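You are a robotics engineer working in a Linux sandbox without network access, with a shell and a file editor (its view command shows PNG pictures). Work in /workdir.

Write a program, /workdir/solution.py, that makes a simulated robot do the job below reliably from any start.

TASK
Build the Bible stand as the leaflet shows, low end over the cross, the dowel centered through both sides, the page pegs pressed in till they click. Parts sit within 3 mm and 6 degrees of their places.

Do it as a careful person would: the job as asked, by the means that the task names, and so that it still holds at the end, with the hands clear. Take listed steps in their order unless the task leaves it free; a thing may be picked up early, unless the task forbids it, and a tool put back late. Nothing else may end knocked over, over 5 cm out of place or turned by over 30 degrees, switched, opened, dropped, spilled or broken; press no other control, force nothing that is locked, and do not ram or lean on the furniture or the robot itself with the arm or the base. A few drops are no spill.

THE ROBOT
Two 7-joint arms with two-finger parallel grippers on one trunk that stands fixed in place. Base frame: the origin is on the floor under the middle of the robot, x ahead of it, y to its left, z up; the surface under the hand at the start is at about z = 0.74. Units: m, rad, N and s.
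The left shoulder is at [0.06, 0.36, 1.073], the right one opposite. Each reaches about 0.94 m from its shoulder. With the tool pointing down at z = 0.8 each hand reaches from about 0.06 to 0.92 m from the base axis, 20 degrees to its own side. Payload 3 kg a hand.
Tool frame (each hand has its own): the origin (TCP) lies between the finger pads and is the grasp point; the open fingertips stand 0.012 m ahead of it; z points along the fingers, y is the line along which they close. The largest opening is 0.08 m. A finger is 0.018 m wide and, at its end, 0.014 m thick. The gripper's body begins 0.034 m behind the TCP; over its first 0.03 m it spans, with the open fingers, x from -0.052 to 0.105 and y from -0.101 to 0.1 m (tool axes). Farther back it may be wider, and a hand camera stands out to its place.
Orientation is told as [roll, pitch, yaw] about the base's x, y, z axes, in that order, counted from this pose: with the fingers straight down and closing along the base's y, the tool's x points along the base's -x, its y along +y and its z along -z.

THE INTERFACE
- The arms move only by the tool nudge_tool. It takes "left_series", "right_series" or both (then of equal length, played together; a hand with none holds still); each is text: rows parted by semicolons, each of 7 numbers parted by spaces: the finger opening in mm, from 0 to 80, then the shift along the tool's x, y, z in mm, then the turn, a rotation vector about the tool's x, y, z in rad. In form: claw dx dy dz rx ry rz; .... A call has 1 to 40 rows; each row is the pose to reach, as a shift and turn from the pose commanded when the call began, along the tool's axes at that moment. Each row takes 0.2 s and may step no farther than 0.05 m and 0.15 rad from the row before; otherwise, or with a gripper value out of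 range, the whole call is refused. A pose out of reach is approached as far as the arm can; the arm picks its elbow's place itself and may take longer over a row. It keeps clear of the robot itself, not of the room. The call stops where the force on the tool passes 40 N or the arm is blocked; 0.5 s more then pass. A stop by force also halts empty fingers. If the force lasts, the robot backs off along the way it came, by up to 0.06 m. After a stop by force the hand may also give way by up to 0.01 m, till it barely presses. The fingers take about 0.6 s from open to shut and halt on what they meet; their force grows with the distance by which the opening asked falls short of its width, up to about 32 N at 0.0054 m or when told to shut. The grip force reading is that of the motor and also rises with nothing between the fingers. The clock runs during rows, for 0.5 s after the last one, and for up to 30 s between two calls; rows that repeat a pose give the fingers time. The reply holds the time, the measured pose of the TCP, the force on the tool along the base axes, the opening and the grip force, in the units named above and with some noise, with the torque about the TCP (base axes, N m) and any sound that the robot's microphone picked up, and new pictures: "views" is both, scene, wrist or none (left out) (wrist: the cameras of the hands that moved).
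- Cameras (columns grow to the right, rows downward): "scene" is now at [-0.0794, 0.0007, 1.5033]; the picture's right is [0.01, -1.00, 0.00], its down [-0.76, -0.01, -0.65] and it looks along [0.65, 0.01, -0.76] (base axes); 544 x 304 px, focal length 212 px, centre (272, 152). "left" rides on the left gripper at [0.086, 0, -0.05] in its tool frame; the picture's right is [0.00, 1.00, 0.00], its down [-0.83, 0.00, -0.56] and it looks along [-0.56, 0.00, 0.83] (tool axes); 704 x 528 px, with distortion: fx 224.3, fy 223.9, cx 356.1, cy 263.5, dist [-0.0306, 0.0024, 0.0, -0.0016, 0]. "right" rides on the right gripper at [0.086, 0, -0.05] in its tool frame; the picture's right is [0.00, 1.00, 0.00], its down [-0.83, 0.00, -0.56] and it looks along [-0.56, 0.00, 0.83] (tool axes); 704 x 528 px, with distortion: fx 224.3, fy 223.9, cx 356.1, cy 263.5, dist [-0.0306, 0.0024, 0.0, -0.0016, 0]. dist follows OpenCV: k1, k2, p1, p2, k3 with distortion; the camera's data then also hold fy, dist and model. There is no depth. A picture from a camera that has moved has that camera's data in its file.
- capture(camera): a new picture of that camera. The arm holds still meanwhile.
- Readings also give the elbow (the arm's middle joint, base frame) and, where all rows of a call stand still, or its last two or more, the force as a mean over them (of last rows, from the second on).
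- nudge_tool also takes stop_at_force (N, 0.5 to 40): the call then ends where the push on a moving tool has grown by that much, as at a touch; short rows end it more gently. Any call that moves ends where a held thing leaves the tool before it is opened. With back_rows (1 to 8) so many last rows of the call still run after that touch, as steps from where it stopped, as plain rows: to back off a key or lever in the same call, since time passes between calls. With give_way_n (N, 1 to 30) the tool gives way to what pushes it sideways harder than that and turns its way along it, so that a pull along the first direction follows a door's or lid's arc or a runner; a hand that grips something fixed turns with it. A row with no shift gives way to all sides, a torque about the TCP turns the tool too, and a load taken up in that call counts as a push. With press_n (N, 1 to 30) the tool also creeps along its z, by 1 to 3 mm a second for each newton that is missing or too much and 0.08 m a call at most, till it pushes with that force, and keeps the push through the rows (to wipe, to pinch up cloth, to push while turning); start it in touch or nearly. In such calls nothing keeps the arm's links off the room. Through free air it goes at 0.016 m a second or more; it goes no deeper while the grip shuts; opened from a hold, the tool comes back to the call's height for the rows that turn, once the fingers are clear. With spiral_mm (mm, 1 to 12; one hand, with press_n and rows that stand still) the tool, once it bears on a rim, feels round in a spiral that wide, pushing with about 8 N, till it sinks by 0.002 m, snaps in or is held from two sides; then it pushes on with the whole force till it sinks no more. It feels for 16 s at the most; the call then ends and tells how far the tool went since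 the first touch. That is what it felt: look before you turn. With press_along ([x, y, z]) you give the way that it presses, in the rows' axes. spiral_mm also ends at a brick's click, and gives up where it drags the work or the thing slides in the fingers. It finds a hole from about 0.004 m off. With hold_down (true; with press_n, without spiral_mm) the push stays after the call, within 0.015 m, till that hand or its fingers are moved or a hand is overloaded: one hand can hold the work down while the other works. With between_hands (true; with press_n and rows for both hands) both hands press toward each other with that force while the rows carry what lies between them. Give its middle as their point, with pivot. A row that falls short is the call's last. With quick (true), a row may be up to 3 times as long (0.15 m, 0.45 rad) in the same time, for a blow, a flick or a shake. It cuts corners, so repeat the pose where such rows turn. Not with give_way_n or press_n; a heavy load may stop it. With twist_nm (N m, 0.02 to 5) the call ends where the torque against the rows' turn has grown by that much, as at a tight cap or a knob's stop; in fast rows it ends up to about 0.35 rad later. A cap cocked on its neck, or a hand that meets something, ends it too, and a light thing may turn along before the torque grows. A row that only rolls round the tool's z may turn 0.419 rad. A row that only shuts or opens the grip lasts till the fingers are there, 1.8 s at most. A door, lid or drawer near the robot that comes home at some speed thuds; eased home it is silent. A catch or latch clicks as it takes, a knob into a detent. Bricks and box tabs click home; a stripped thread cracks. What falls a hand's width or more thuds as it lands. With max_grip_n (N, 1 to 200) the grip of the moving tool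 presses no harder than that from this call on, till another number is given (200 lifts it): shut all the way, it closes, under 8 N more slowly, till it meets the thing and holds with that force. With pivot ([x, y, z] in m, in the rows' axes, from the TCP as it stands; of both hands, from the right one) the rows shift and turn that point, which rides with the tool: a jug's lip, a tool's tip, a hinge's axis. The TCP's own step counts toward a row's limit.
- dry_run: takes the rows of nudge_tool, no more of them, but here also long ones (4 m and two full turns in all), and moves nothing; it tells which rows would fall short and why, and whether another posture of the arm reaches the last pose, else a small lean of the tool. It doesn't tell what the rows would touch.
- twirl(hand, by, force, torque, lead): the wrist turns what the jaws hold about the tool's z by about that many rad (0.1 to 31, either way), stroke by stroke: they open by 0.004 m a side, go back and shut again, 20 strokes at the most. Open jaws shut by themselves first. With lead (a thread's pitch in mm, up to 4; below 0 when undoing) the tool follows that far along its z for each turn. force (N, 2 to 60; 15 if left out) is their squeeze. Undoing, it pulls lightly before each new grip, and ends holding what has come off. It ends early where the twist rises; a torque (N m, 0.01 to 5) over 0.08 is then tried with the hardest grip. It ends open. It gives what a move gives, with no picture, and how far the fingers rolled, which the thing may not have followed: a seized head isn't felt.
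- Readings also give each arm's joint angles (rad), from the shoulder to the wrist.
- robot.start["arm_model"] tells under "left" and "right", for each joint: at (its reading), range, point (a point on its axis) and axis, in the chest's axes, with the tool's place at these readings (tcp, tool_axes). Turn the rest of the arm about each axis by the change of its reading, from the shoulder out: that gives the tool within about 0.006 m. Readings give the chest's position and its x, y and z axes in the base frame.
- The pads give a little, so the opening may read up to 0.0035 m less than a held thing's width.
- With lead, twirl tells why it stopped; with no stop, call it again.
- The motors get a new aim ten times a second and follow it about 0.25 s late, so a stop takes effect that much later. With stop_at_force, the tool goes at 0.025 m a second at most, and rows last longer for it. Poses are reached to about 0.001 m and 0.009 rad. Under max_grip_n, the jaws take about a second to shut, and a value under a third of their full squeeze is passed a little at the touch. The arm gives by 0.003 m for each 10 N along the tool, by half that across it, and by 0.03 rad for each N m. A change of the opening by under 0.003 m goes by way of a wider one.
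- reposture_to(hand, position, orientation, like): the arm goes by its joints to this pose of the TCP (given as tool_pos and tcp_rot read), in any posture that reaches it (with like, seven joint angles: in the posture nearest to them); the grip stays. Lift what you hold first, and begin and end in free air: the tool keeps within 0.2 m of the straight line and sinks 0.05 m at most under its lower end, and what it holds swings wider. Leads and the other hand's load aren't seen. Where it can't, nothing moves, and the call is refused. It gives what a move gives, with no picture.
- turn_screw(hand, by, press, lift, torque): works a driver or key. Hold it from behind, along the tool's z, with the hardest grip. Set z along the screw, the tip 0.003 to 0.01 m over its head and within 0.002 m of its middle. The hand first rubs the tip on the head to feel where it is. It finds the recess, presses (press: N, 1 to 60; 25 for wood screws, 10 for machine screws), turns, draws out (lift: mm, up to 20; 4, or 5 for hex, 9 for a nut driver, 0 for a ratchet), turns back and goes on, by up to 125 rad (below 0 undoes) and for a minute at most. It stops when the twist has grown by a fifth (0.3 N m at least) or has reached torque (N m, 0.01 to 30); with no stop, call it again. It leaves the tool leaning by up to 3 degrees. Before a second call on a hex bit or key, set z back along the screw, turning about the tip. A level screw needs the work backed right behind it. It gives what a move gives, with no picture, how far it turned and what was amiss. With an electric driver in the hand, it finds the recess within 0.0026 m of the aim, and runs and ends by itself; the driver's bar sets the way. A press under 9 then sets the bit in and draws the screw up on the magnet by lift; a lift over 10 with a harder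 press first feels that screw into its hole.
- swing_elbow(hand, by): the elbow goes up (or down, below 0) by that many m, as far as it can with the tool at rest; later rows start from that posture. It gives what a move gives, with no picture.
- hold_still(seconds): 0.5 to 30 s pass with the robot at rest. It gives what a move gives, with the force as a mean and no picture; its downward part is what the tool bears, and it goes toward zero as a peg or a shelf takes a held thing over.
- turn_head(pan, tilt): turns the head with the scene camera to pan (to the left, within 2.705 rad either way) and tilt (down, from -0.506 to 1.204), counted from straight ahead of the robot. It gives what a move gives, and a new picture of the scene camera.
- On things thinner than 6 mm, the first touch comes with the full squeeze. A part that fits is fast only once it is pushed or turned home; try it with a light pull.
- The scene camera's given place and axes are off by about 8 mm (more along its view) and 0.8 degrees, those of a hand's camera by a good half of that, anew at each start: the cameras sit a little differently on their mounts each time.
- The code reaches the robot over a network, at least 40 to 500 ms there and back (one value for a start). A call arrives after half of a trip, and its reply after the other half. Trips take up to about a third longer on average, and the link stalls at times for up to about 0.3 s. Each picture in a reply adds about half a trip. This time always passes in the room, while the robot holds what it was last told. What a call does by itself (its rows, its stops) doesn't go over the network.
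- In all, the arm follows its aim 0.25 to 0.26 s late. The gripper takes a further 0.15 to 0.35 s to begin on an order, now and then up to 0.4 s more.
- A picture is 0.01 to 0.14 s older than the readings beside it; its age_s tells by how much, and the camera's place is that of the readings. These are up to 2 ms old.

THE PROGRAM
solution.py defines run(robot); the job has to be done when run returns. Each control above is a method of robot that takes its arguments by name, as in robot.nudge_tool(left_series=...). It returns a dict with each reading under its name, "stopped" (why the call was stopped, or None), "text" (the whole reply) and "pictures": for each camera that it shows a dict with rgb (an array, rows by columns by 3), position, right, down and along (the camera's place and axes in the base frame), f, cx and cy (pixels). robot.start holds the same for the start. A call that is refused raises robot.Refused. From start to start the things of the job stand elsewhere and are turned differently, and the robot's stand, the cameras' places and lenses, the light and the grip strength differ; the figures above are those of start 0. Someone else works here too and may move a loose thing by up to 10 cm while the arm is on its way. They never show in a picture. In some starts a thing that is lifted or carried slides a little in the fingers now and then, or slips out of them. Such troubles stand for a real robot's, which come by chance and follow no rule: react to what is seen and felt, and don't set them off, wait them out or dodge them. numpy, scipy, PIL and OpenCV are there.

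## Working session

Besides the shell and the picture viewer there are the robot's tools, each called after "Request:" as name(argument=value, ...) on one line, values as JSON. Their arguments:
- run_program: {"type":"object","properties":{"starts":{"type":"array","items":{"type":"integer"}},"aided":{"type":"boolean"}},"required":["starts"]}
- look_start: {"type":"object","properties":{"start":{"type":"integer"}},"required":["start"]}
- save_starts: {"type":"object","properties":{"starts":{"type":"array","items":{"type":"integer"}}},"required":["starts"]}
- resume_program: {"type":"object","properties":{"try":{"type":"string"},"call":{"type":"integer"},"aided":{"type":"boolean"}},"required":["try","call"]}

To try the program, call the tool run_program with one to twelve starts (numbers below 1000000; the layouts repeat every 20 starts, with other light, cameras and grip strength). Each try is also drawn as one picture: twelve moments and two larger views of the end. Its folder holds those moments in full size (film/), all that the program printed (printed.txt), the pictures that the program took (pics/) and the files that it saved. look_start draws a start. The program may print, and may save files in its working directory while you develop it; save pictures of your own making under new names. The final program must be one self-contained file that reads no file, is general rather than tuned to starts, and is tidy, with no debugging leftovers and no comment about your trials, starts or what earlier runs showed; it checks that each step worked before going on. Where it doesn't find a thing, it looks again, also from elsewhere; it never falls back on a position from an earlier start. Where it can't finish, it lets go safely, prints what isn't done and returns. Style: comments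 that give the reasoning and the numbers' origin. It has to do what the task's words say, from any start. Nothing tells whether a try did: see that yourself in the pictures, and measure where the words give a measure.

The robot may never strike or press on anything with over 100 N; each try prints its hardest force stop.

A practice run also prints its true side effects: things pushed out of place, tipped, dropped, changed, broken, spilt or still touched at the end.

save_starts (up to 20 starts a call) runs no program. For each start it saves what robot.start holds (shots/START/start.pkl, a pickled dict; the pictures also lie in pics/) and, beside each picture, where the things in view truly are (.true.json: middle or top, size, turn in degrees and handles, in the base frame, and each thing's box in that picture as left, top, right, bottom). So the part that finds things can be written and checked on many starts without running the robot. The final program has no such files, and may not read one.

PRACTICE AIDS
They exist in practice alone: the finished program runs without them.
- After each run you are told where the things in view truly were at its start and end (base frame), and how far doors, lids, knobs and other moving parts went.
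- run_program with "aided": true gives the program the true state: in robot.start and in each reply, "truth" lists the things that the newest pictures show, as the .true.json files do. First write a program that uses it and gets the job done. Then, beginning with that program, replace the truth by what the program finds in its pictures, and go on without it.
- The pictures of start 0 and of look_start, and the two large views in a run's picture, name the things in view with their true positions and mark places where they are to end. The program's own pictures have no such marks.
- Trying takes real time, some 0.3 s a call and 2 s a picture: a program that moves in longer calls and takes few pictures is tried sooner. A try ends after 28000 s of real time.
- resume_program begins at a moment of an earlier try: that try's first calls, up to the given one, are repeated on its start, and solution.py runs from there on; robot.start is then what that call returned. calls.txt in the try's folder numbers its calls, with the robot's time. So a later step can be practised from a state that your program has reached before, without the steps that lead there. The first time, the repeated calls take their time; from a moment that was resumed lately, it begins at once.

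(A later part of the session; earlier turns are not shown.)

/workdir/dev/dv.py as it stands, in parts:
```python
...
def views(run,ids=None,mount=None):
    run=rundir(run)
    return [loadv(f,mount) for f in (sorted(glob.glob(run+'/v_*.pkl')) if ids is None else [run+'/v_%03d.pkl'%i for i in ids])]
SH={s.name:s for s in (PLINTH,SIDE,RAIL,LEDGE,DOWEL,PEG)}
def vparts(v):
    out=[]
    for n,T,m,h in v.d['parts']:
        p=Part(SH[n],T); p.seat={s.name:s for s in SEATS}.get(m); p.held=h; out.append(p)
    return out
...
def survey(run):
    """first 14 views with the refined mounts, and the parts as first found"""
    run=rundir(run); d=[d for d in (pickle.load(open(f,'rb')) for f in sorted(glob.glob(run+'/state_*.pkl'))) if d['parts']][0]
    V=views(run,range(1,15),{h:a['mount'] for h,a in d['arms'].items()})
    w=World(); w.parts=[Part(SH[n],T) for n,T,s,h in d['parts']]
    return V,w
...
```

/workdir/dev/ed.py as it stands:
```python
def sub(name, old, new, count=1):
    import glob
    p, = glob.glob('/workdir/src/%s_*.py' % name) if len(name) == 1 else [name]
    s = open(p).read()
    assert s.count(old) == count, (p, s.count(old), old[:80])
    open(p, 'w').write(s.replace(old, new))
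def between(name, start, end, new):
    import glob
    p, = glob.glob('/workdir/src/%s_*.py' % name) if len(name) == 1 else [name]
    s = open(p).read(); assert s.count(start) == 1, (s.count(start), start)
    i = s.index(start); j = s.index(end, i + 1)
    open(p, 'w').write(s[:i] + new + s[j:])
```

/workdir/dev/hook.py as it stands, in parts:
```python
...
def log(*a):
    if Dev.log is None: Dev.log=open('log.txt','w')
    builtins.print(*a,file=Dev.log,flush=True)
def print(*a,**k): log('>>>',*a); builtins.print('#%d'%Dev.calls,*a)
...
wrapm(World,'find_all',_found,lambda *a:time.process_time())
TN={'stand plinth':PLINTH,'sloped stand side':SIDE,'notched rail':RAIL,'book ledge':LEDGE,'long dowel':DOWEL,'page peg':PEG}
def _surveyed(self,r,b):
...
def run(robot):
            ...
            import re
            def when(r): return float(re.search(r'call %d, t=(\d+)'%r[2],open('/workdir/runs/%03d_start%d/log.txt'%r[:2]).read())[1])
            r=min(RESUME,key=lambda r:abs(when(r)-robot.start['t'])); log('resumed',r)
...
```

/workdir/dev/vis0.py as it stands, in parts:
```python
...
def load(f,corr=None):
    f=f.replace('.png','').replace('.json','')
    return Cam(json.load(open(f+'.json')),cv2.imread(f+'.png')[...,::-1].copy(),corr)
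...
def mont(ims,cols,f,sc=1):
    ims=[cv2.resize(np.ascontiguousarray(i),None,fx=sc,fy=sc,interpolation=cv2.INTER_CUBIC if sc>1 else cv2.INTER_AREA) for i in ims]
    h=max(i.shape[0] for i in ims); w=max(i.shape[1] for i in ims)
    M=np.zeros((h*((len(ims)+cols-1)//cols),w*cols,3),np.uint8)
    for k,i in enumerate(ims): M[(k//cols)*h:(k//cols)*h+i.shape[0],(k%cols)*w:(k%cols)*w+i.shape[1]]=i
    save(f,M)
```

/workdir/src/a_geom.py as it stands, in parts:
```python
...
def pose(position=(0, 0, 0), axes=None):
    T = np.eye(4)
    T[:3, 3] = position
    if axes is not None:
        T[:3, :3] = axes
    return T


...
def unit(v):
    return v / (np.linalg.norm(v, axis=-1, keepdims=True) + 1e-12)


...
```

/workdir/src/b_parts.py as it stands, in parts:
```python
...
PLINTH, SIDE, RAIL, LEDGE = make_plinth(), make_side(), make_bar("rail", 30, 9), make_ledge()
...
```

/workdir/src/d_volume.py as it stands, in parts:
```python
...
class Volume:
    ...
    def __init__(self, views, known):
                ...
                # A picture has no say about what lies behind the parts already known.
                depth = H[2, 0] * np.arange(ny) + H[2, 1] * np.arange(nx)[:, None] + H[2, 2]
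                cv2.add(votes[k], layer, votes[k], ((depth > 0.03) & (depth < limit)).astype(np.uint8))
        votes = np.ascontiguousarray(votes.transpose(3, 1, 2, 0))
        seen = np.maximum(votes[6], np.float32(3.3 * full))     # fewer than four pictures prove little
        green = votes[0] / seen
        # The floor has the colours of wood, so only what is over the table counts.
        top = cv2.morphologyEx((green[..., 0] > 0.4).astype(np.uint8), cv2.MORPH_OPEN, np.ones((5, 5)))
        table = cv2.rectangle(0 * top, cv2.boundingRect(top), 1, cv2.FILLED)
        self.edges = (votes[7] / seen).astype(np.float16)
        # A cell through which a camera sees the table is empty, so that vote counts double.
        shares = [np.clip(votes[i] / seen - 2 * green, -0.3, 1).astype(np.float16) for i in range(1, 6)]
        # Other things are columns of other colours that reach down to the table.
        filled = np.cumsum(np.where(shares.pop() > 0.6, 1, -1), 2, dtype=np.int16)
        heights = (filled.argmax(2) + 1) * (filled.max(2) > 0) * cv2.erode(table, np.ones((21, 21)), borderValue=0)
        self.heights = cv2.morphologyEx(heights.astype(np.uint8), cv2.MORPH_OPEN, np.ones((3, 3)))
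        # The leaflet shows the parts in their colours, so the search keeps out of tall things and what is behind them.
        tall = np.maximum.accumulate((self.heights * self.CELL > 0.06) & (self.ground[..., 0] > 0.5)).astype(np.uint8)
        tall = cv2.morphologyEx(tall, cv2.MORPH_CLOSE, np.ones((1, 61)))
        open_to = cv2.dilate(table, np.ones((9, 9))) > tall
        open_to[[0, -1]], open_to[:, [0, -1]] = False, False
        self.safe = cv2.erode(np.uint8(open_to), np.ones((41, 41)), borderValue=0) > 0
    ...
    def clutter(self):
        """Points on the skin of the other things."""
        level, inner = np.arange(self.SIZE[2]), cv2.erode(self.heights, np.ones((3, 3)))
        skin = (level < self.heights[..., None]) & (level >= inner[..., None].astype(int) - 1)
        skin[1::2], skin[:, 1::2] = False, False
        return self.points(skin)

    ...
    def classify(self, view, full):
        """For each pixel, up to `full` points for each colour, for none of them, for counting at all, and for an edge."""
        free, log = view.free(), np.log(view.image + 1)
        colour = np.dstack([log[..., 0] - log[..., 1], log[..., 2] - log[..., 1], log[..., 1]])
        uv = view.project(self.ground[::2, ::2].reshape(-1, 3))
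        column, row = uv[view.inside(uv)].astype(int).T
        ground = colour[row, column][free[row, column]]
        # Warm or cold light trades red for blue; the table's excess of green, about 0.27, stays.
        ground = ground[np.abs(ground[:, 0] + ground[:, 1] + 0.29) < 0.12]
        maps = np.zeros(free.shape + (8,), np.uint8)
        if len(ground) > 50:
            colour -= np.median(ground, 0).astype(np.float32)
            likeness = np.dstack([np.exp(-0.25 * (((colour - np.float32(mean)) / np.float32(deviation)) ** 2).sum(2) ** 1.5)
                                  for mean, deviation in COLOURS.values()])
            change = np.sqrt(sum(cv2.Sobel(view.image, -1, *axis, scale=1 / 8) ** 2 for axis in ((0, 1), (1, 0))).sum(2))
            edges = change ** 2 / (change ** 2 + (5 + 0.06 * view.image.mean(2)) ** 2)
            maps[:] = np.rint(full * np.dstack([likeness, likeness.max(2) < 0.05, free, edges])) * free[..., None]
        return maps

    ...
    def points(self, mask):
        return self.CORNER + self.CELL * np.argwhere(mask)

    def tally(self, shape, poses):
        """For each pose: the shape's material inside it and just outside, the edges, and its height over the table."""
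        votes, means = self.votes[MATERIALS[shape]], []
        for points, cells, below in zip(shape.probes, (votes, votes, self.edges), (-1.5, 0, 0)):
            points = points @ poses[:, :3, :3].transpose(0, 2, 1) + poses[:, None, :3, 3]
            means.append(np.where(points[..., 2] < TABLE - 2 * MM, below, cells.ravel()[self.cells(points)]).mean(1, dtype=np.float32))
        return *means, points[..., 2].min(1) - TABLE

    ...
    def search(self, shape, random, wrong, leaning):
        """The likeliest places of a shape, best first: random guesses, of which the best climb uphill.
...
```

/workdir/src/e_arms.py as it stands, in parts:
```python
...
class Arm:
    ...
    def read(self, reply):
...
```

View /workdir/dev/a.png

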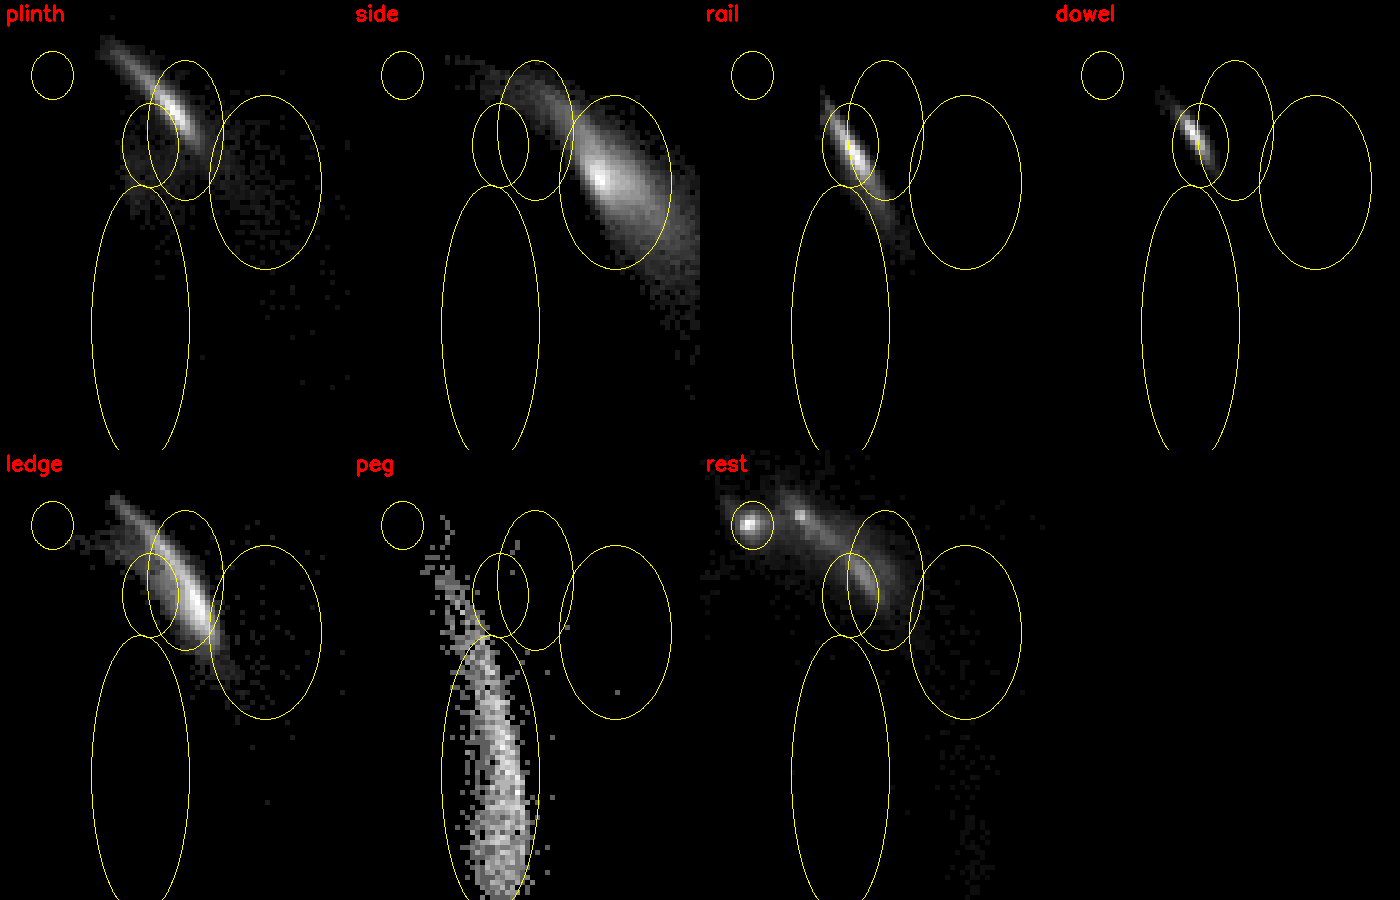

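```bash
cd /workdir/dev; cat > t32.py <<'EOF'
from dv import *
import time
out={}
for run in sorted(glob.glob('/workdir/runs/019_*')+glob.glob('/workdir/runs/021_*'))[int(sys.argv[1])::2]:
    V,w=survey(run)
    if run.endswith('27'): w.parts.append([p for p in vparts(views(run,[183])[0]) if p.shape is LEDGE][0])
    vol=Volume(V,np.zeros((0,6,4))); r={}
    for p in w.parts: r.setdefault(p.shape.name,[]).append(np.array(vol.tally(p.shape,p.pose[None])).ravel()[:2])
    print(run[-11:],' '.join('%s %.2f/%.2f'%(k,np.min(v,0)[0],np.max(v,0)[1]) for k,v in r.items()),'clutter',len(vol.clutter()),(vol.heights>2).sum(),flush=True)
EOF
export OMP_NUM_THREADS=1; (python3 t32.py 0 > /tmp/o0 & python3 t32.py 1 > /tmp/o1; wait); cat /tmp/o0 /tmp/o1 > /tmp/before
python3 - <<'EOF'
from ed import *
between('d','''# Mean and deviation of log''','''MATERIALS =''','''# Mean and deviation of log(red / green), log(blue / green) and log(green), less the table's.
# Measured against the table like this, they hold in any light and for any camera.
# Sheen trades red for blue, so the second has the first added to it, times the last number.
COLOURS = {"table": ((0.01, 0.0, -0.15), (0.06, 0.07, 0.75), 0),
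           "pale": ((0.42, 0.33, 0.15), (0.10, 0.08, 0.5), 1.55),
           "red": ((0.85, 0.31, -0.9), (0.22, 0.16, 0.8), 0.85),
           "dark": ((0.56, 0.41, -0.7), (0.14, 0.11, 0.55), 1.2),
           "brass": ((0.36, -1.0, -0.3), (0.14, 0.40, 0.7), 0)}
''')
between('d','''            likeness = np.dstack(''','''            change = ''','''            misses = [(colour + np.float32(sheen * Y) * colour[..., :1] - np.float32(mean)) / np.float32(deviation)
                      for mean, deviation, sheen in COLOURS.values()]
            likeness = np.dstack([np.exp(-0.25 * (miss ** 2).sum(2) ** 1.5) for miss in misses])
''')
EOF
(python3 t32.py 0 > /tmp/o0 & python3 t32.py 1 > /tmp/o1; wait); cat /tmp/o0 /tmp/o1 > /tmp/after; paste -d'\n' /tmp/before /tmp/after
```

```text
019_start10 plinth 0.72/0.19 side 0.63/0.11 rail 0.54/0.22 dowel 0.74/0.07 ledge 0.55/0.20 peg 0.55/-0.19 clutter 10742 5825
019_start10 plinth 0.76/0.24 side 0.73/0.17 rail 0.66/0.30 dowel 0.79/0.14 ledge 0.64/0.21 peg 0.55/-0.19 clutter 3605 1854
019_start12 plinth 0.57/0.13 side 0.64/0.06 rail 0.33/0.17 dowel 0.68/0.06 ledge 0.46/0.12 peg 0.50/-0.17 clutter 36871 17093
019_start12 plinth 0.63/0.15 side 0.68/0.09 rail 0.36/0.22 dowel 0.74/0.14 ledge 0.57/0.16 peg 0.50/-0.17 clutter 24781 11756
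019_start14 plinth 0.49/0.10 side 0.63/0.09 rail 0.51/0.14 dowel 0.82/0.08 ledge 0.46/0.11 peg 0.48/-0.16 clutter 19735 12385
019_start14 plinth 0.60/0.14 side 0.75/0.15 rail 0.66/0.22 dowel 0.84/0.18 ledge 0.48/0.11 peg 0.48/-0.16 clutter 18982 9272
019_start16 plinth 0.64/0.16 side 0.63/0.15 rail 0.49/0.21 dowel 0.75/0.06 ledge 0.55/0.23 peg 0.56/-0.24 clutter 21896 15136
019_start16 plinth 0.67/0.17 side 0.69/0.20 rail 0.61/0.25 dowel 0.78/0.13 ledge 0.60/0.26 peg 0.56/-0.24 clutter 18313 9809
019_start18 plinth 0.60/0.16 side 0.67/0.15 rail 0.51/0.14 dowel 0.72/0.04 ledge 0.51/0.16 peg 0.54/-0.23 clutter 22192 12099
019_start18 plinth 0.67/0.18 side 0.75/0.18 rail 0.62/0.19 dowel 0.78/0.10 ledge 0.53/0.17 peg 0.54/-0.23 clutter 11127 5276
/019_start8 plinth 0.66/0.18 side 0.61/0.06 rail 0.38/0.12 dowel 0.74/0.04 ledge 0.56/0.19 peg 0.34/-0.21 clutter 12427 7284
/019_start8 plinth 0.71/0.20 side 0.71/0.12 rail 0.41/0.16 dowel 0.79/0.12 ledge 0.62/0.21 peg 0.34/-0.21 clutter 7889 3371
021_start20 plinth 0.69/0.17 side 0.63/0.11 rail 0.68/0.28 dowel 0.76/0.02 ledge 0.60/0.20 peg 0.61/-0.24 clutter 13726 7368
021_start20 plinth 0.71/0.21 side 0.68/0.15 rail 0.72/0.31 dowel 0.77/0.07 ledge 0.66/0.22 peg 0.61/-0.24 clutter 9299 4368
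021_start22 plinth 0.57/0.13 side 0.60/0.07 rail 0.57/0.17 dowel 0.75/0.08 ledge 0.55/0.13 peg 0.58/-0.24 clutter 20158 11769
021_start22 plinth 0.66/0.16 side 0.72/0.14 rail 0.70/0.25 dowel 0.80/0.15 ledge 0.60/0.13 peg 0.58/-0.24 clutter 13481 5253
021_start24 plinth 0.71/0.19 side 0.66/0.11 rail 0.57/0.22 dowel 0.80/0.05 ledge 0.66/0.32 peg 0.56/-0.23 clutter 17316 10952
021_start24 plinth 0.75/0.22 side 0.77/0.17 rail 0.66/0.29 dowel 0.83/0.12 ledge 0.64/0.29 peg 0.56/-0.23 clutter 8156 3459
021_start26 plinth 0.61/0.17 side 0.64/0.10 rail 0.55/0.19 dowel 0.75/0.06 ledge 0.57/0.20 peg 0.62/-0.20 clutter 17913 10402
021_start26 plinth 0.68/0.20 side 0.76/0.16 rail 0.65/0.25 dowel 0.79/0.13 ledge 0.60/0.20 peg 0.62/-0.20 clutter 11072 3825
021_start28 plinth 0.65/0.17 side 0.55/0.06 rail 0.42/0.14 dowel 0.68/0.05 ledge 0.54/0.16 peg 0.36/-0.22 clutter 12358 7457
021_start28 plinth 0.72/0.19 side 0.67/0.12 rail 0.45/0.17 dowel 0.75/0.13 ledge 0.56/0.16 peg 0.36/-0.22 clutter 9402 4594
021_start34 plinth 0.61/0.14 side 0.66/0.09 rail 0.64/0.20 dowel 0.81/0.04 ledge 0.56/0.18 peg 0.54/-0.17 clutter 24078 13667
021_start34 plinth 0.67/0.16 side 0.76/0.13 rail 0.71/0.25 dowel 0.82/0.11 ledge 0.61/0.19 peg 0.54/-0.17 clutter 13668 5220
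019_start11 plinth 0.72/0.23 side 0.67/0.21 rail 0.52/0.22 dowel 0.45/-0.01 ledge 0.62/0.22 peg 0.54/-0.24 clutter 10193 5229
019_start11 plinth 0.77/0.25 side 0.76/0.29 rail 0.64/0.29 dowel 0.62/0.06 ledge 0.63/0.21 peg 0.54/-0.24 clutter 4227 1932
019_start13 plinth 0.57/0.14 side 0.70/0.07 rail 0.51/0.20 dowel 0.77/0.07 ledge 0.52/0.15 peg 0.57/-0.25 clutter 26042 14476
019_start13 plinth 0.65/0.17 side 0.79/0.10 rail 0.63/0.27 dowel 0.82/0.14 ledge 0.56/0.15 peg 0.57/-0.25 clutter 10939 4260
019_start15 plinth 0.60/0.16 side 0.66/0.16 rail 0.51/0.18 dowel 0.72/0.04 ledge 0.47/0.10 peg 0.22/-0.23 clutter 27965 16795
019_start15 plinth 0.64/0.17 side 0.71/0.20 rail 0.52/0.21 dowel 0.76/0.11 ledge 0.56/0.13 peg 0.22/-0.23 clutter 18665 7350
019_start17 plinth 0.62/0.16 side 0.74/0.10 rail 0.51/0.16 dowel 0.78/0.05 ledge 0.50/0.06 peg 0.51/-0.14 clutter 23666 13195
019_start17 plinth 0.67/0.18 side 0.80/0.14 rail 0.61/0.22 dowel 0.80/0.11 ledge 0.56/0.08 peg 0.51/-0.14 clutter 9322 4551
019_start19 plinth 0.73/0.19 side 0.59/0.18 rail 0.64/0.20 dowel 0.76/0.07 ledge 0.61/0.24 peg 0.43/-0.21 clutter 23437 10930
019_start19 plinth 0.76/0.20 side 0.69/0.26 rail 0.71/0.25 dowel 0.79/0.14 ledge 0.62/0.21 peg 0.43/-0.21 clutter 10863 5291
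/019_start9 plinth 0.61/0.17 side 0.63/0.11 rail 0.55/0.18 dowel 0.78/0.04 ledge 0.56/0.23 peg 0.60/-0.23 clutter 25316 15095
/019_start9 plinth 0.67/0.18 side 0.75/0.17 rail 0.65/0.25 dowel 0.84/0.10 ledge 0.58/0.22 peg 0.60/-0.23 clutter 12703 6588
021_start21 plinth 0.67/0.19 side 0.69/0.14 rail 0.60/0.21 dowel 0.72/0.04 ledge 0.56/0.17 peg 0.33/-0.23 clutter 16908 9766
021_start21 plinth 0.72/0.21 side 0.75/0.19 rail 0.72/0.29 dowel 0.80/0.11 ledge 0.61/0.18 peg 0.33/-0.23 clutter 10796 5235
021_start23 plinth 0.67/0.19 side 0.59/0.08 rail 0.50/0.19 dowel 0.74/0.05 ledge 0.47/0.13 peg 0.59/-0.23 clutter 17923 7199
021_start23 plinth 0.72/0.21 side 0.68/0.15 rail 0.61/0.27 dowel 0.79/0.12 ledge 0.53/0.16 peg 0.59/-0.23 clutter 8615 3227
021_start25 plinth 0.54/0.13 side 0.55/0.07 rail 0.51/0.17 dowel 0.70/0.05 ledge 0.53/0.14 peg 0.61/-0.21 clutter 21031 12849
021_start25 plinth 0.63/0.16 side 0.66/0.14 rail 0.64/0.26 dowel 0.76/0.11 ledge 0.57/0.16 peg 0.61/-0.21 clutter 16914 7686
021_start27 plinth 0.54/0.14 side 0.64/0.07 rail 0.40/0.14 dowel 0.73/0.08 peg 0.48/-0.22 ledge 0.30/0.07 clutter 5748 1689
021_start27 plinth 0.65/0.18 side 0.71/0.10 rail 0.55/0.24 dowel 0.74/0.14 peg 0.48/-0.22 ledge 0.43/0.14 clutter 2988 852
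021_start30 plinth 0.68/0.17 side 0.60/0.09 rail 0.46/0.09 dowel 0.72/0.04 ledge 0.56/0.14 peg 0.58/-0.18 clutter 10746 6100
021_start30 plinth 0.73/0.20 side 0.71/0.15 rail 0.54/0.14 dowel 0.77/0.09 ledge 0.59/0.14 peg 0.58/-0.18 clutter 7415 3399
021_start39 plinth 0.74/0.22 side 0.59/0.17 rail 0.63/0.26 dowel 0.70/0.02 ledge 0.51/0.23 peg 0.41/-0.21 clutter 20763 10911
021_start39 plinth 0.73/0.22 side 0.63/0.23 rail 0.72/0.31 dowel 0.76/0.07 ledge 0.61/0.26 peg 0.41/-0.21 clutter 13481 6738
```

```bash
cd /workdir/dev; cat > t33.py <<'EOF'
from dv import *
import dv
ims=[]
new=dict(COLOURS); old={"table": ((0.01, 0.0, -0.15), (0.06, 0.07, 0.75),0),"pale": ((0.40, -0.28, 0.2), (0.08, 0.12, 0.45),0),"red": ((0.86, -0.43, -0.85), (0.16, 0.25, 0.8),0),"dark": ((0.54, -0.22, -0.72), (0.11, 0.20, 0.45),0),"brass": ((0.36, -1.0, -0.3), (0.14, 0.40, 0.7),0)}
for run in ['021_start27','019_start10','021_start24','019_start15']:
    V,w=survey('/workdir/runs/'+run)
    for C in (old,new):
        COLOURS.update(C); vol=Volume(V,np.zeros((0,6,4)))
        im=cv2.applyColorMap(np.uint8(np.clip(vol.heights**.5*28,0,255)),cv2.COLORMAP_TURBO)[...,::-1].copy(); im[vol.heights==0]=0
        for p in w.parts:
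            for q in (p.points()[:,:2]-vol.CORNER[:2])/vol.CELL: im[int(q[0]),int(q[1])]=255
        ims.append(cv2.resize(im[::-1,::-1],None,fx=2,fy=2,interpolation=0))
mont(ims,2,'/workdir/dev/a.png')
EOF
python3 t33.py
```

```text
(no output)
```

View /workdir/dev/a.png

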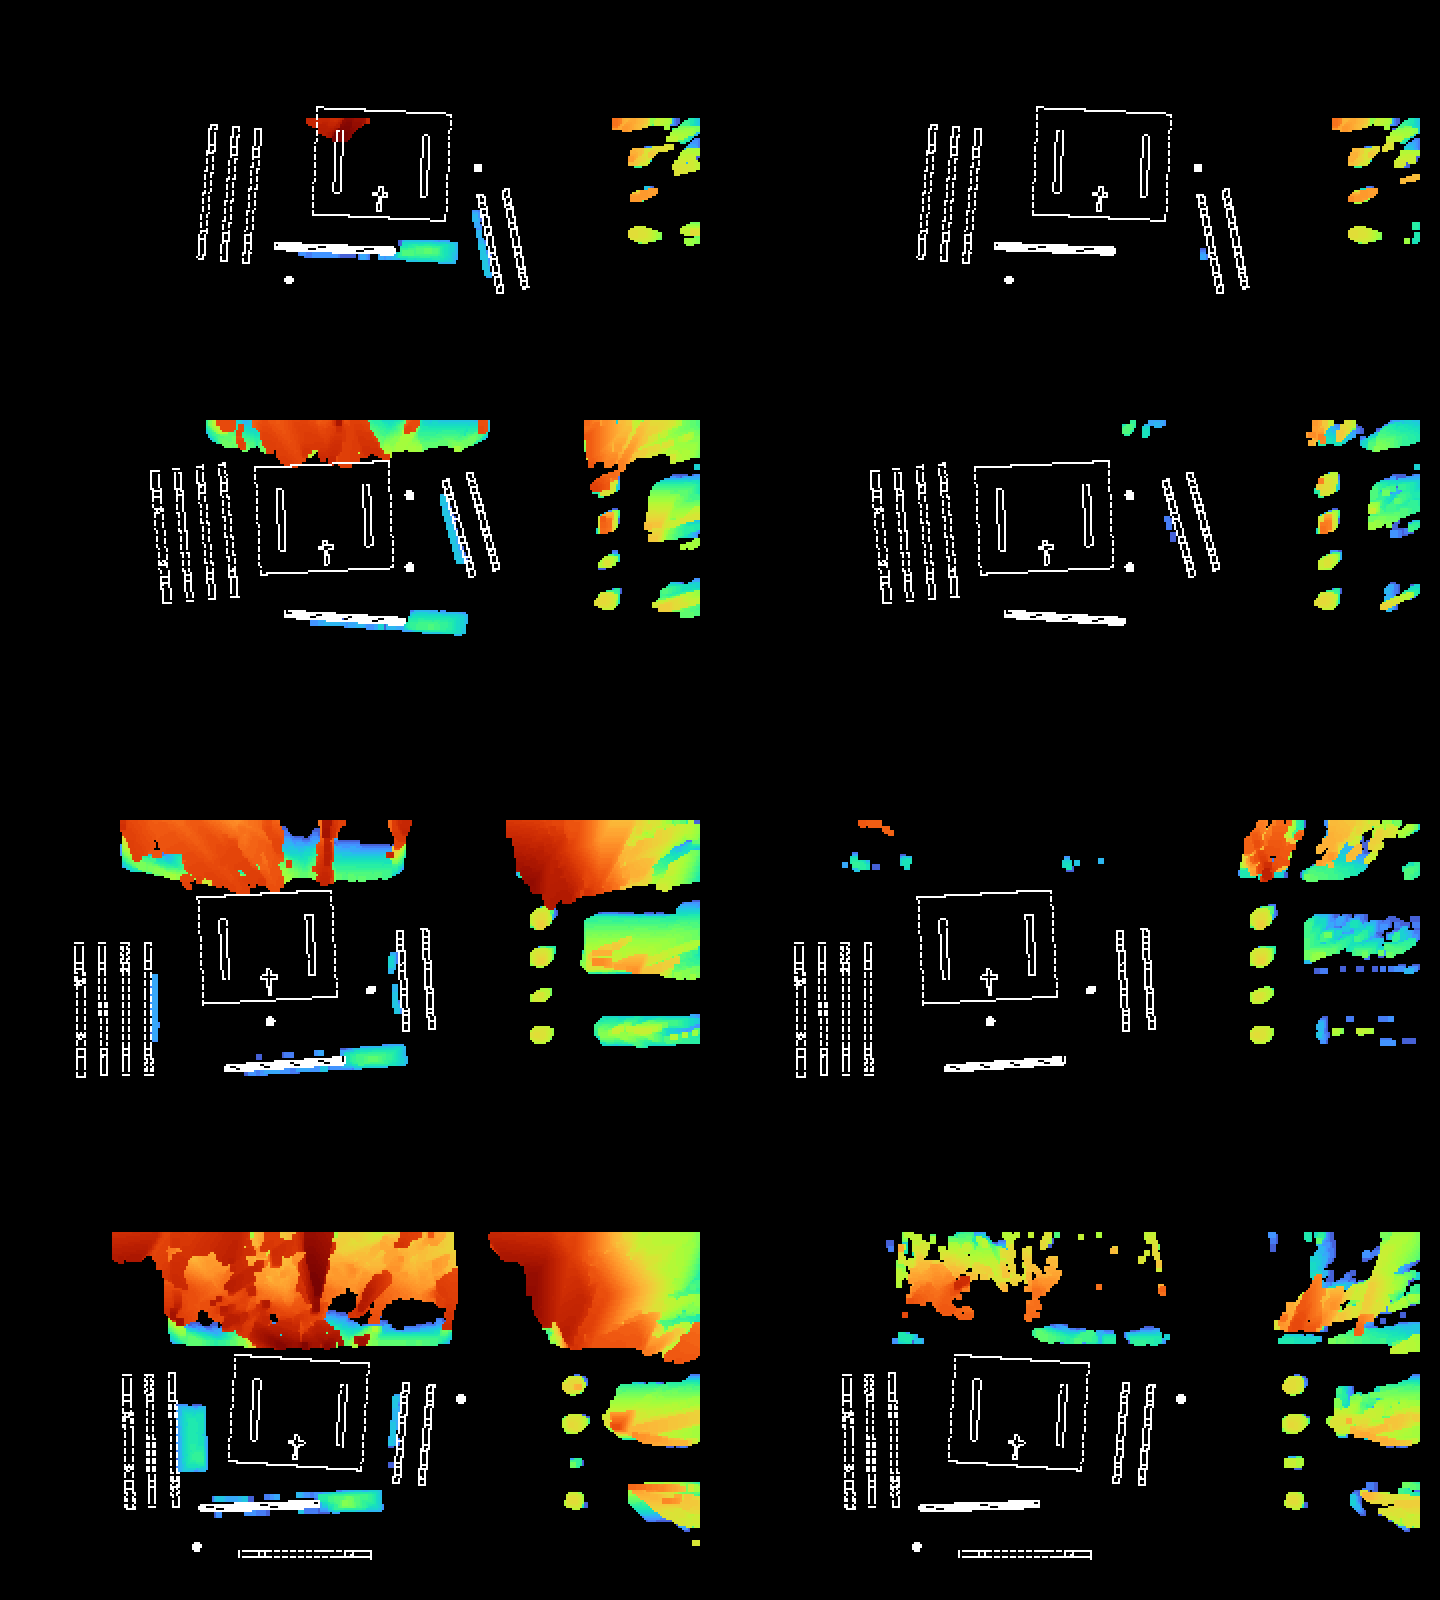

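```bash
cd /workdir/dev; python3 - <<'EOF'
from ed import *
sub('d','likeness.max(2) < 0.05','likeness.max(2) < 0.25')
between('d','''        table = cv2.rectangle(''','''        self.edges =''','''        column, row, columns, rows = cv2.boundingRect(top)
        table = cv2.rectangle(0 * top, (column, row, columns, rows + 40), 1, cv2.FILLED)     # its back may be hidden
''')
EOF
sed -i 's/for C in (old,new):/for C in (new,):/; s/for run in \[.*\]:/for run in ["021_start27","019_start10","021_start24","019_start15","019_start12","021_start22"]:/' t33.py
python3 - <<'EOF'
s=open('t33.py').read()
s=s.replace("        for p in w.parts:\n","        im[(vol.votes['dark'].max(2)>.5)&(vol.heights==0)]=(70,40,20); im[vol.safe&(im.sum(2)==0)]=(0,40,0)\n        for p in w.parts:\n")
open('t33.py','w').write(s)
EOF
python3 t33.py
```

```text
(no output)
```

View /workdir/dev/a.png

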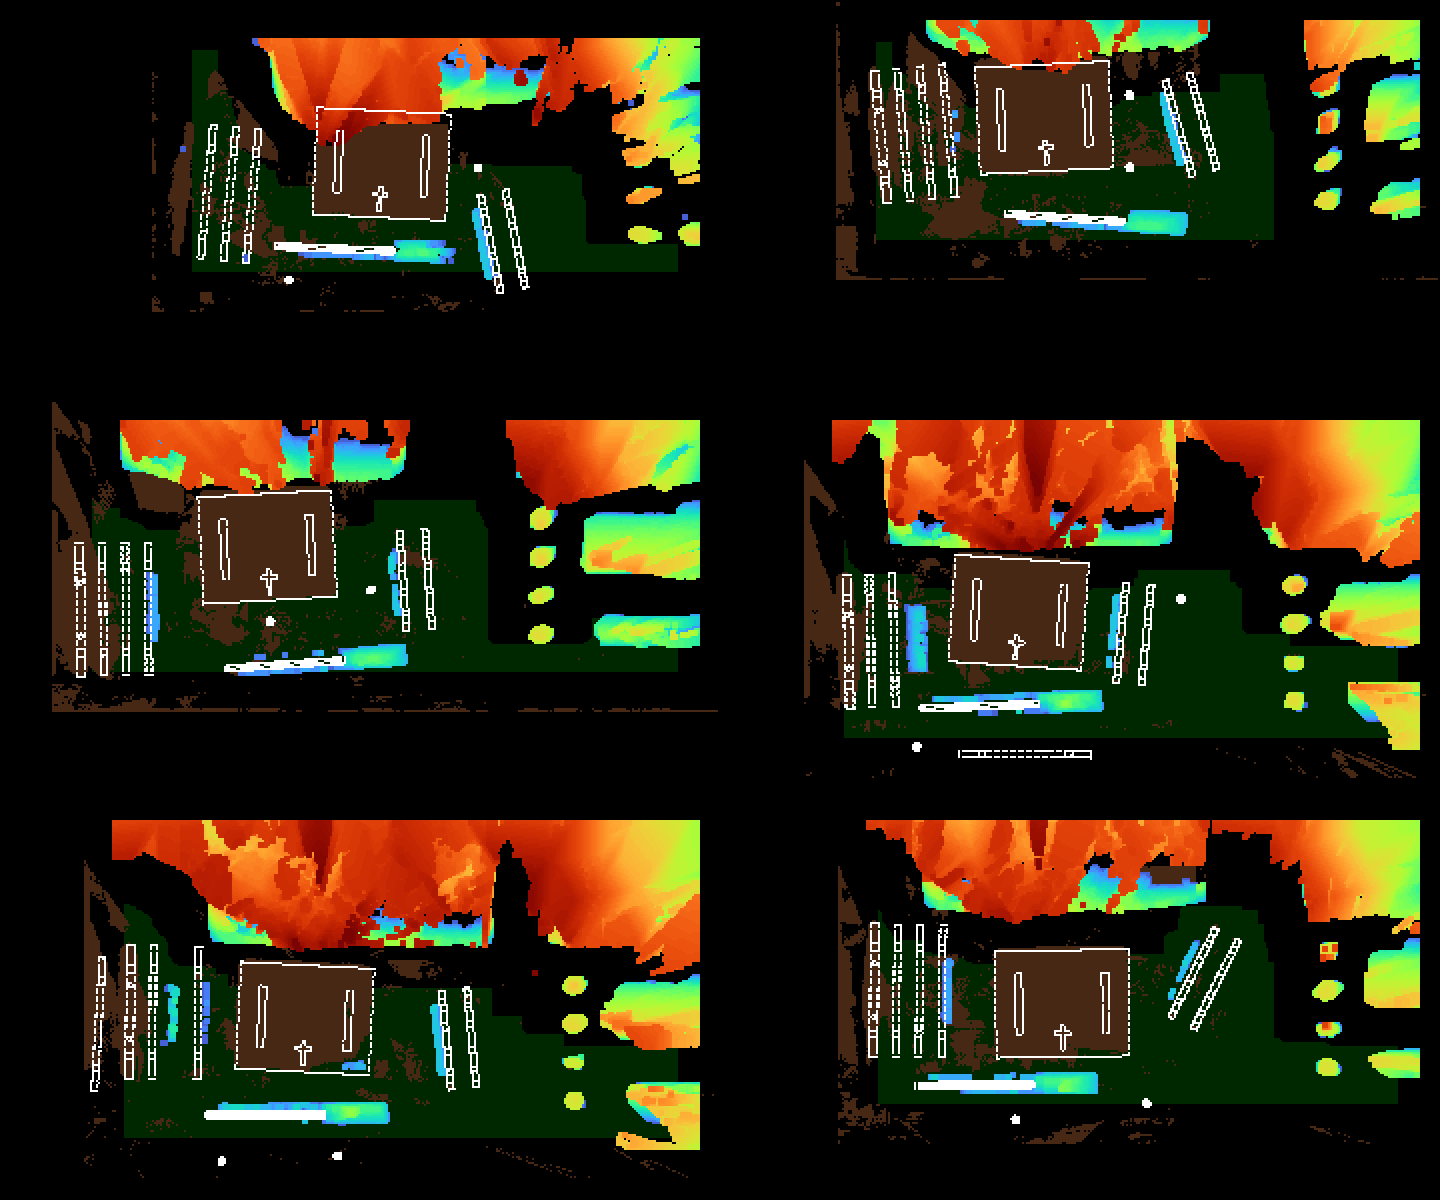

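```bash
cd /workdir/dev; python3 - <<'EOF'
from ed import *
sub('d','shares.pop() > 0.6, 1, -1)','shares.pop() > 0.6, 1, -3)')
EOF
python3 t33.py
```

```text
(no output)
```

View /workdir/dev/a.png

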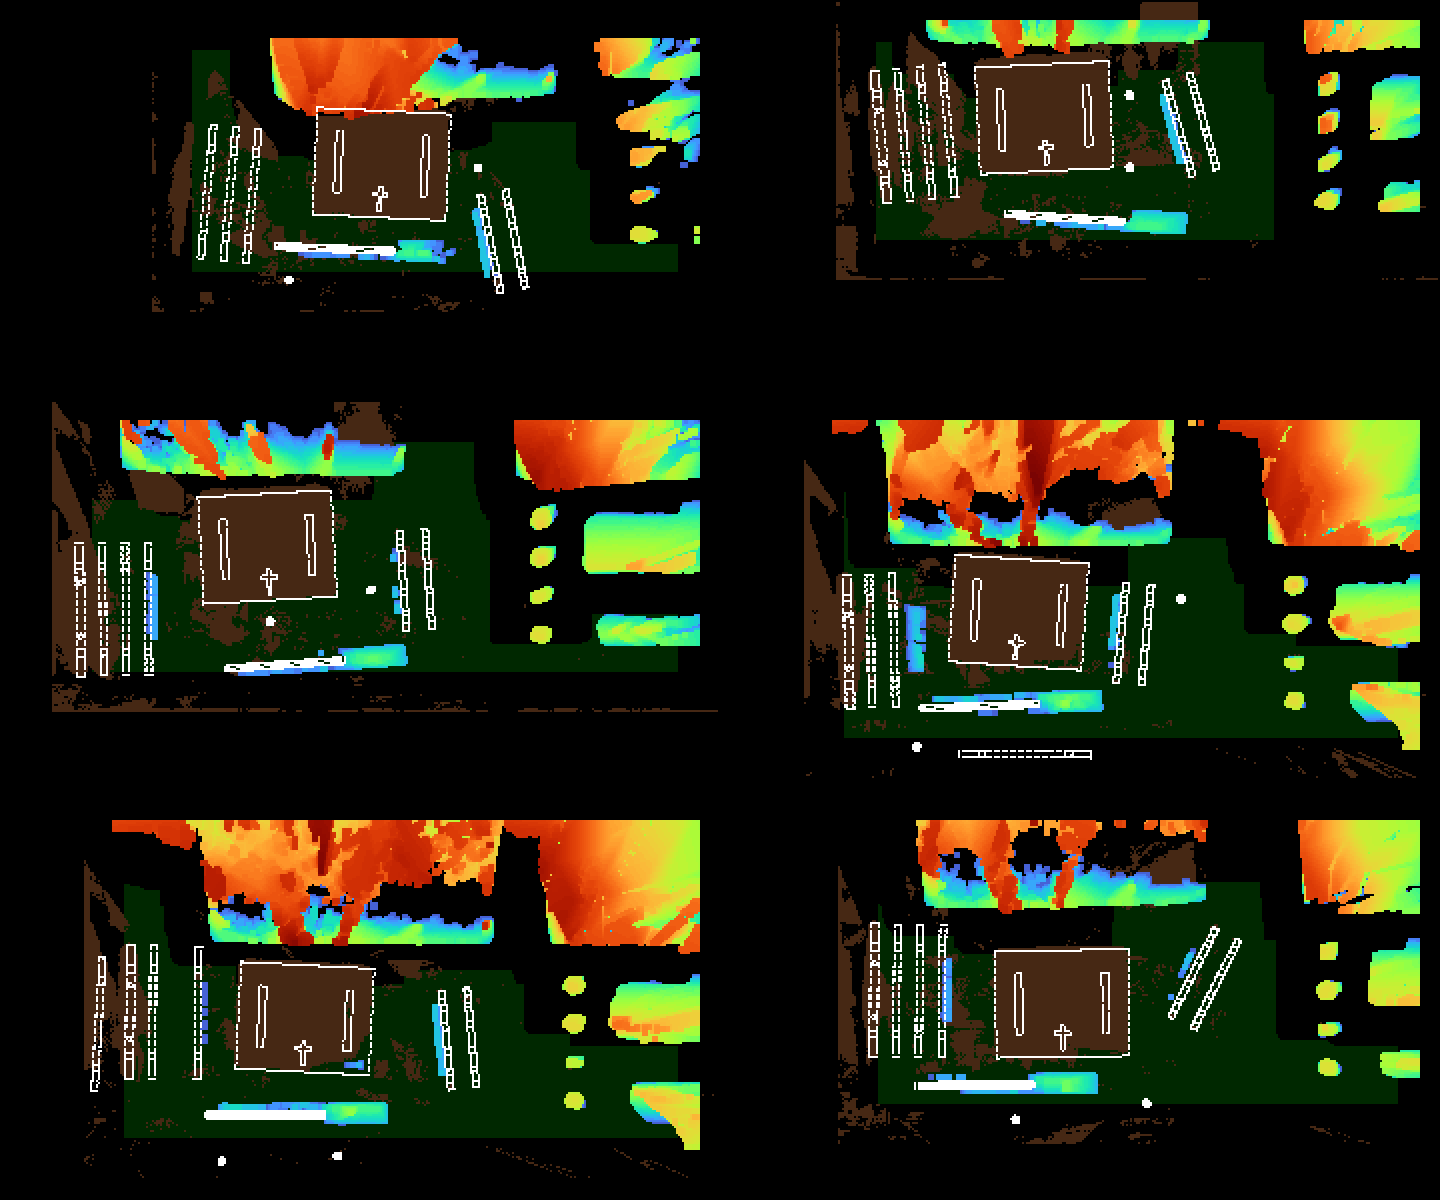

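```bash
cd /workdir/dev; python3 - <<'EOF'
from ed import *
between('d','''        self.heights = cv2.morphologyEx(heights''','''        open_to[[0, -1]]''','''        heights = cv2.morphologyEx(heights.astype(np.uint8), cv2.MORPH_OPEN, np.ones((3, 3)))
        # The leaflet shows the parts in their colours, so it goes by its wide foot; from there it rises by 2.7 to 1.
        foot = cv2.morphologyEx(np.uint8((heights > 2) & (self.ground[..., 0] > 0.56)), cv2.MORPH_OPEN, np.ones((1, 51)))
        behind = np.maximum.accumulate(foot).cumsum(0)
        self.heights = np.clip(2.7 * behind, heights, nz).astype(np.uint8)
        open_to = (cv2.dilate(table, np.ones((9, 9))) > 0) & (behind < 4)
''')
EOF
python3 t33.py
```

```text
(no output)
```

View /workdir/dev/a.png

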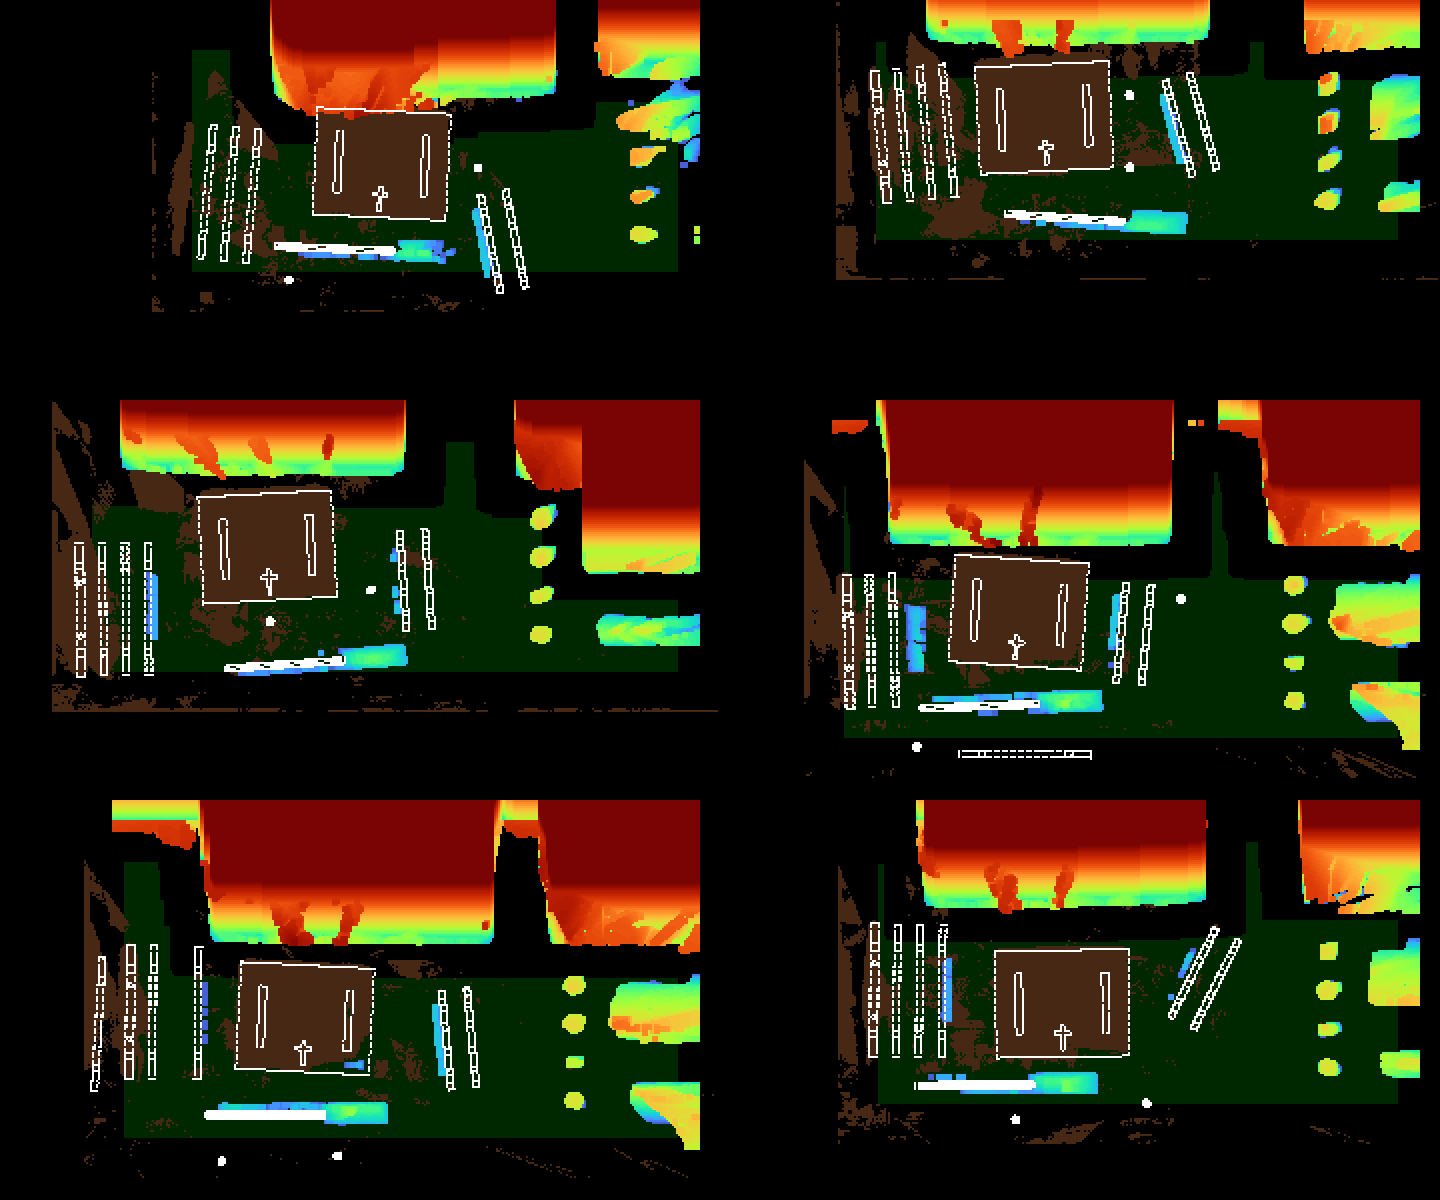

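```bash
cd /workdir/dev; python3 - <<'EOF'
from dv import *
import re
for run in sorted(glob.glob('/workdir/runs/019_*')+glob.glob('/workdir/runs/021_*')):
    L=open(run+'/log.txt').read(); 
    if '== low rail' not in L: continue
    pre=L[:L.index('== low rail')]; m=[l for l in pre.split('\n') if 'dowel+0' in l and 'seat' in l][-2:]
    z=[float(re.search(r'seat \[([^\]]*)\]',l)[1].split()[2]) for l in m]
    s=[float(x.split()[2]) for x in re.findall(r'dowel sup.* dowel \[([^\]]*)\]',L)]
    fs=sorted(glob.glob(run+'/v_*.pkl'))[-14:]; tr={(t['name'],tuple(t['centre'])) for f in fs for t in pickle.load(open(f,'rb'))['truth'] if 'centre' in t}
    S=np.array(sorted([c for n,c in tr if n=='sloped stand side'],key=lambda c:c[1])); D=np.array([c for n,c in tr if n=='long dowel'])
    t=((D[0]-S.mean(0))@unit(S[-1]-S[0]))*1e3
    print(run[-11:],'in hand %.1f  let go %.1f  surveys'%tuple(z),s,' truth %.1f'%t)
EOF
```

```text
019_start10 in hand 0.1  let go -0.3  surveys [0.27]  truth 0.2
019_start11 in hand -0.1  let go 0.1  surveys [1.01]  truth 0.5
019_start12 in hand -0.3  let go -0.8  surveys [-0.11, -0.16, -0.12, -0.1]  truth -0.3
019_start13 in hand -0.3  let go -0.9  surveys [-0.97, -0.88]  truth -0.3
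019_start14 in hand -0.2  let go -0.1  surveys [0.46, 1.02, 0.66, 0.46]  truth 1.1
019_start15 in hand -1.0  let go -0.8  surveys [-0.35, -0.28]  truth -1.0
019_start16 in hand -0.5  let go -0.5  surveys [-0.33, -0.48]  truth -0.9
019_start17 in hand -0.5  let go -0.5  surveys [-0.5, -0.89, -0.85]  truth -1.2
019_start18 in hand -0.1  let go -0.3  surveys [0.08, -0.27]  truth -0.8
019_start19 in hand -0.0  let go -0.2  surveys [0.26, -0.07]  truth -0.3
/019_start9 in hand -0.6  let go -0.8  surveys [-0.7, -0.75, -0.78]  truth 0.2
021_start20 in hand 0.5  let go 0.5  surveys [0.07, 0.13]  truth 0.2
021_start21 in hand 0.1  let go -0.0  surveys [-0.54]  truth -0.8
021_start23 in hand -0.0  let go -0.3  surveys [1.45]  truth 1.0
021_start24 in hand 0.1  let go -1.4  surveys [-1.14]  truth -0.5
021_start25 in hand -0.0  let go -0.9  surveys [0.06, -0.43]  truth -0.6
021_start27 in hand -0.6  let go 1.0  surveys [1.63, 1.52]  truth 2.7
021_start28 in hand -0.2  let go -0.1  surveys [-0.56]  truth -0.4
021_start30 in hand 0.6  let go 1.8  surveys [1.89]  truth 2.3
021_start34 in hand 0.3  let go 0.3  surveys [-0.33, -0.71]  truth -0.4
021_start39 in hand -0.5  let go -0.2  surveys [-0.05, -0.19, 0.24, 0.03, -0.03, -0.32]  truth 0.0
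```

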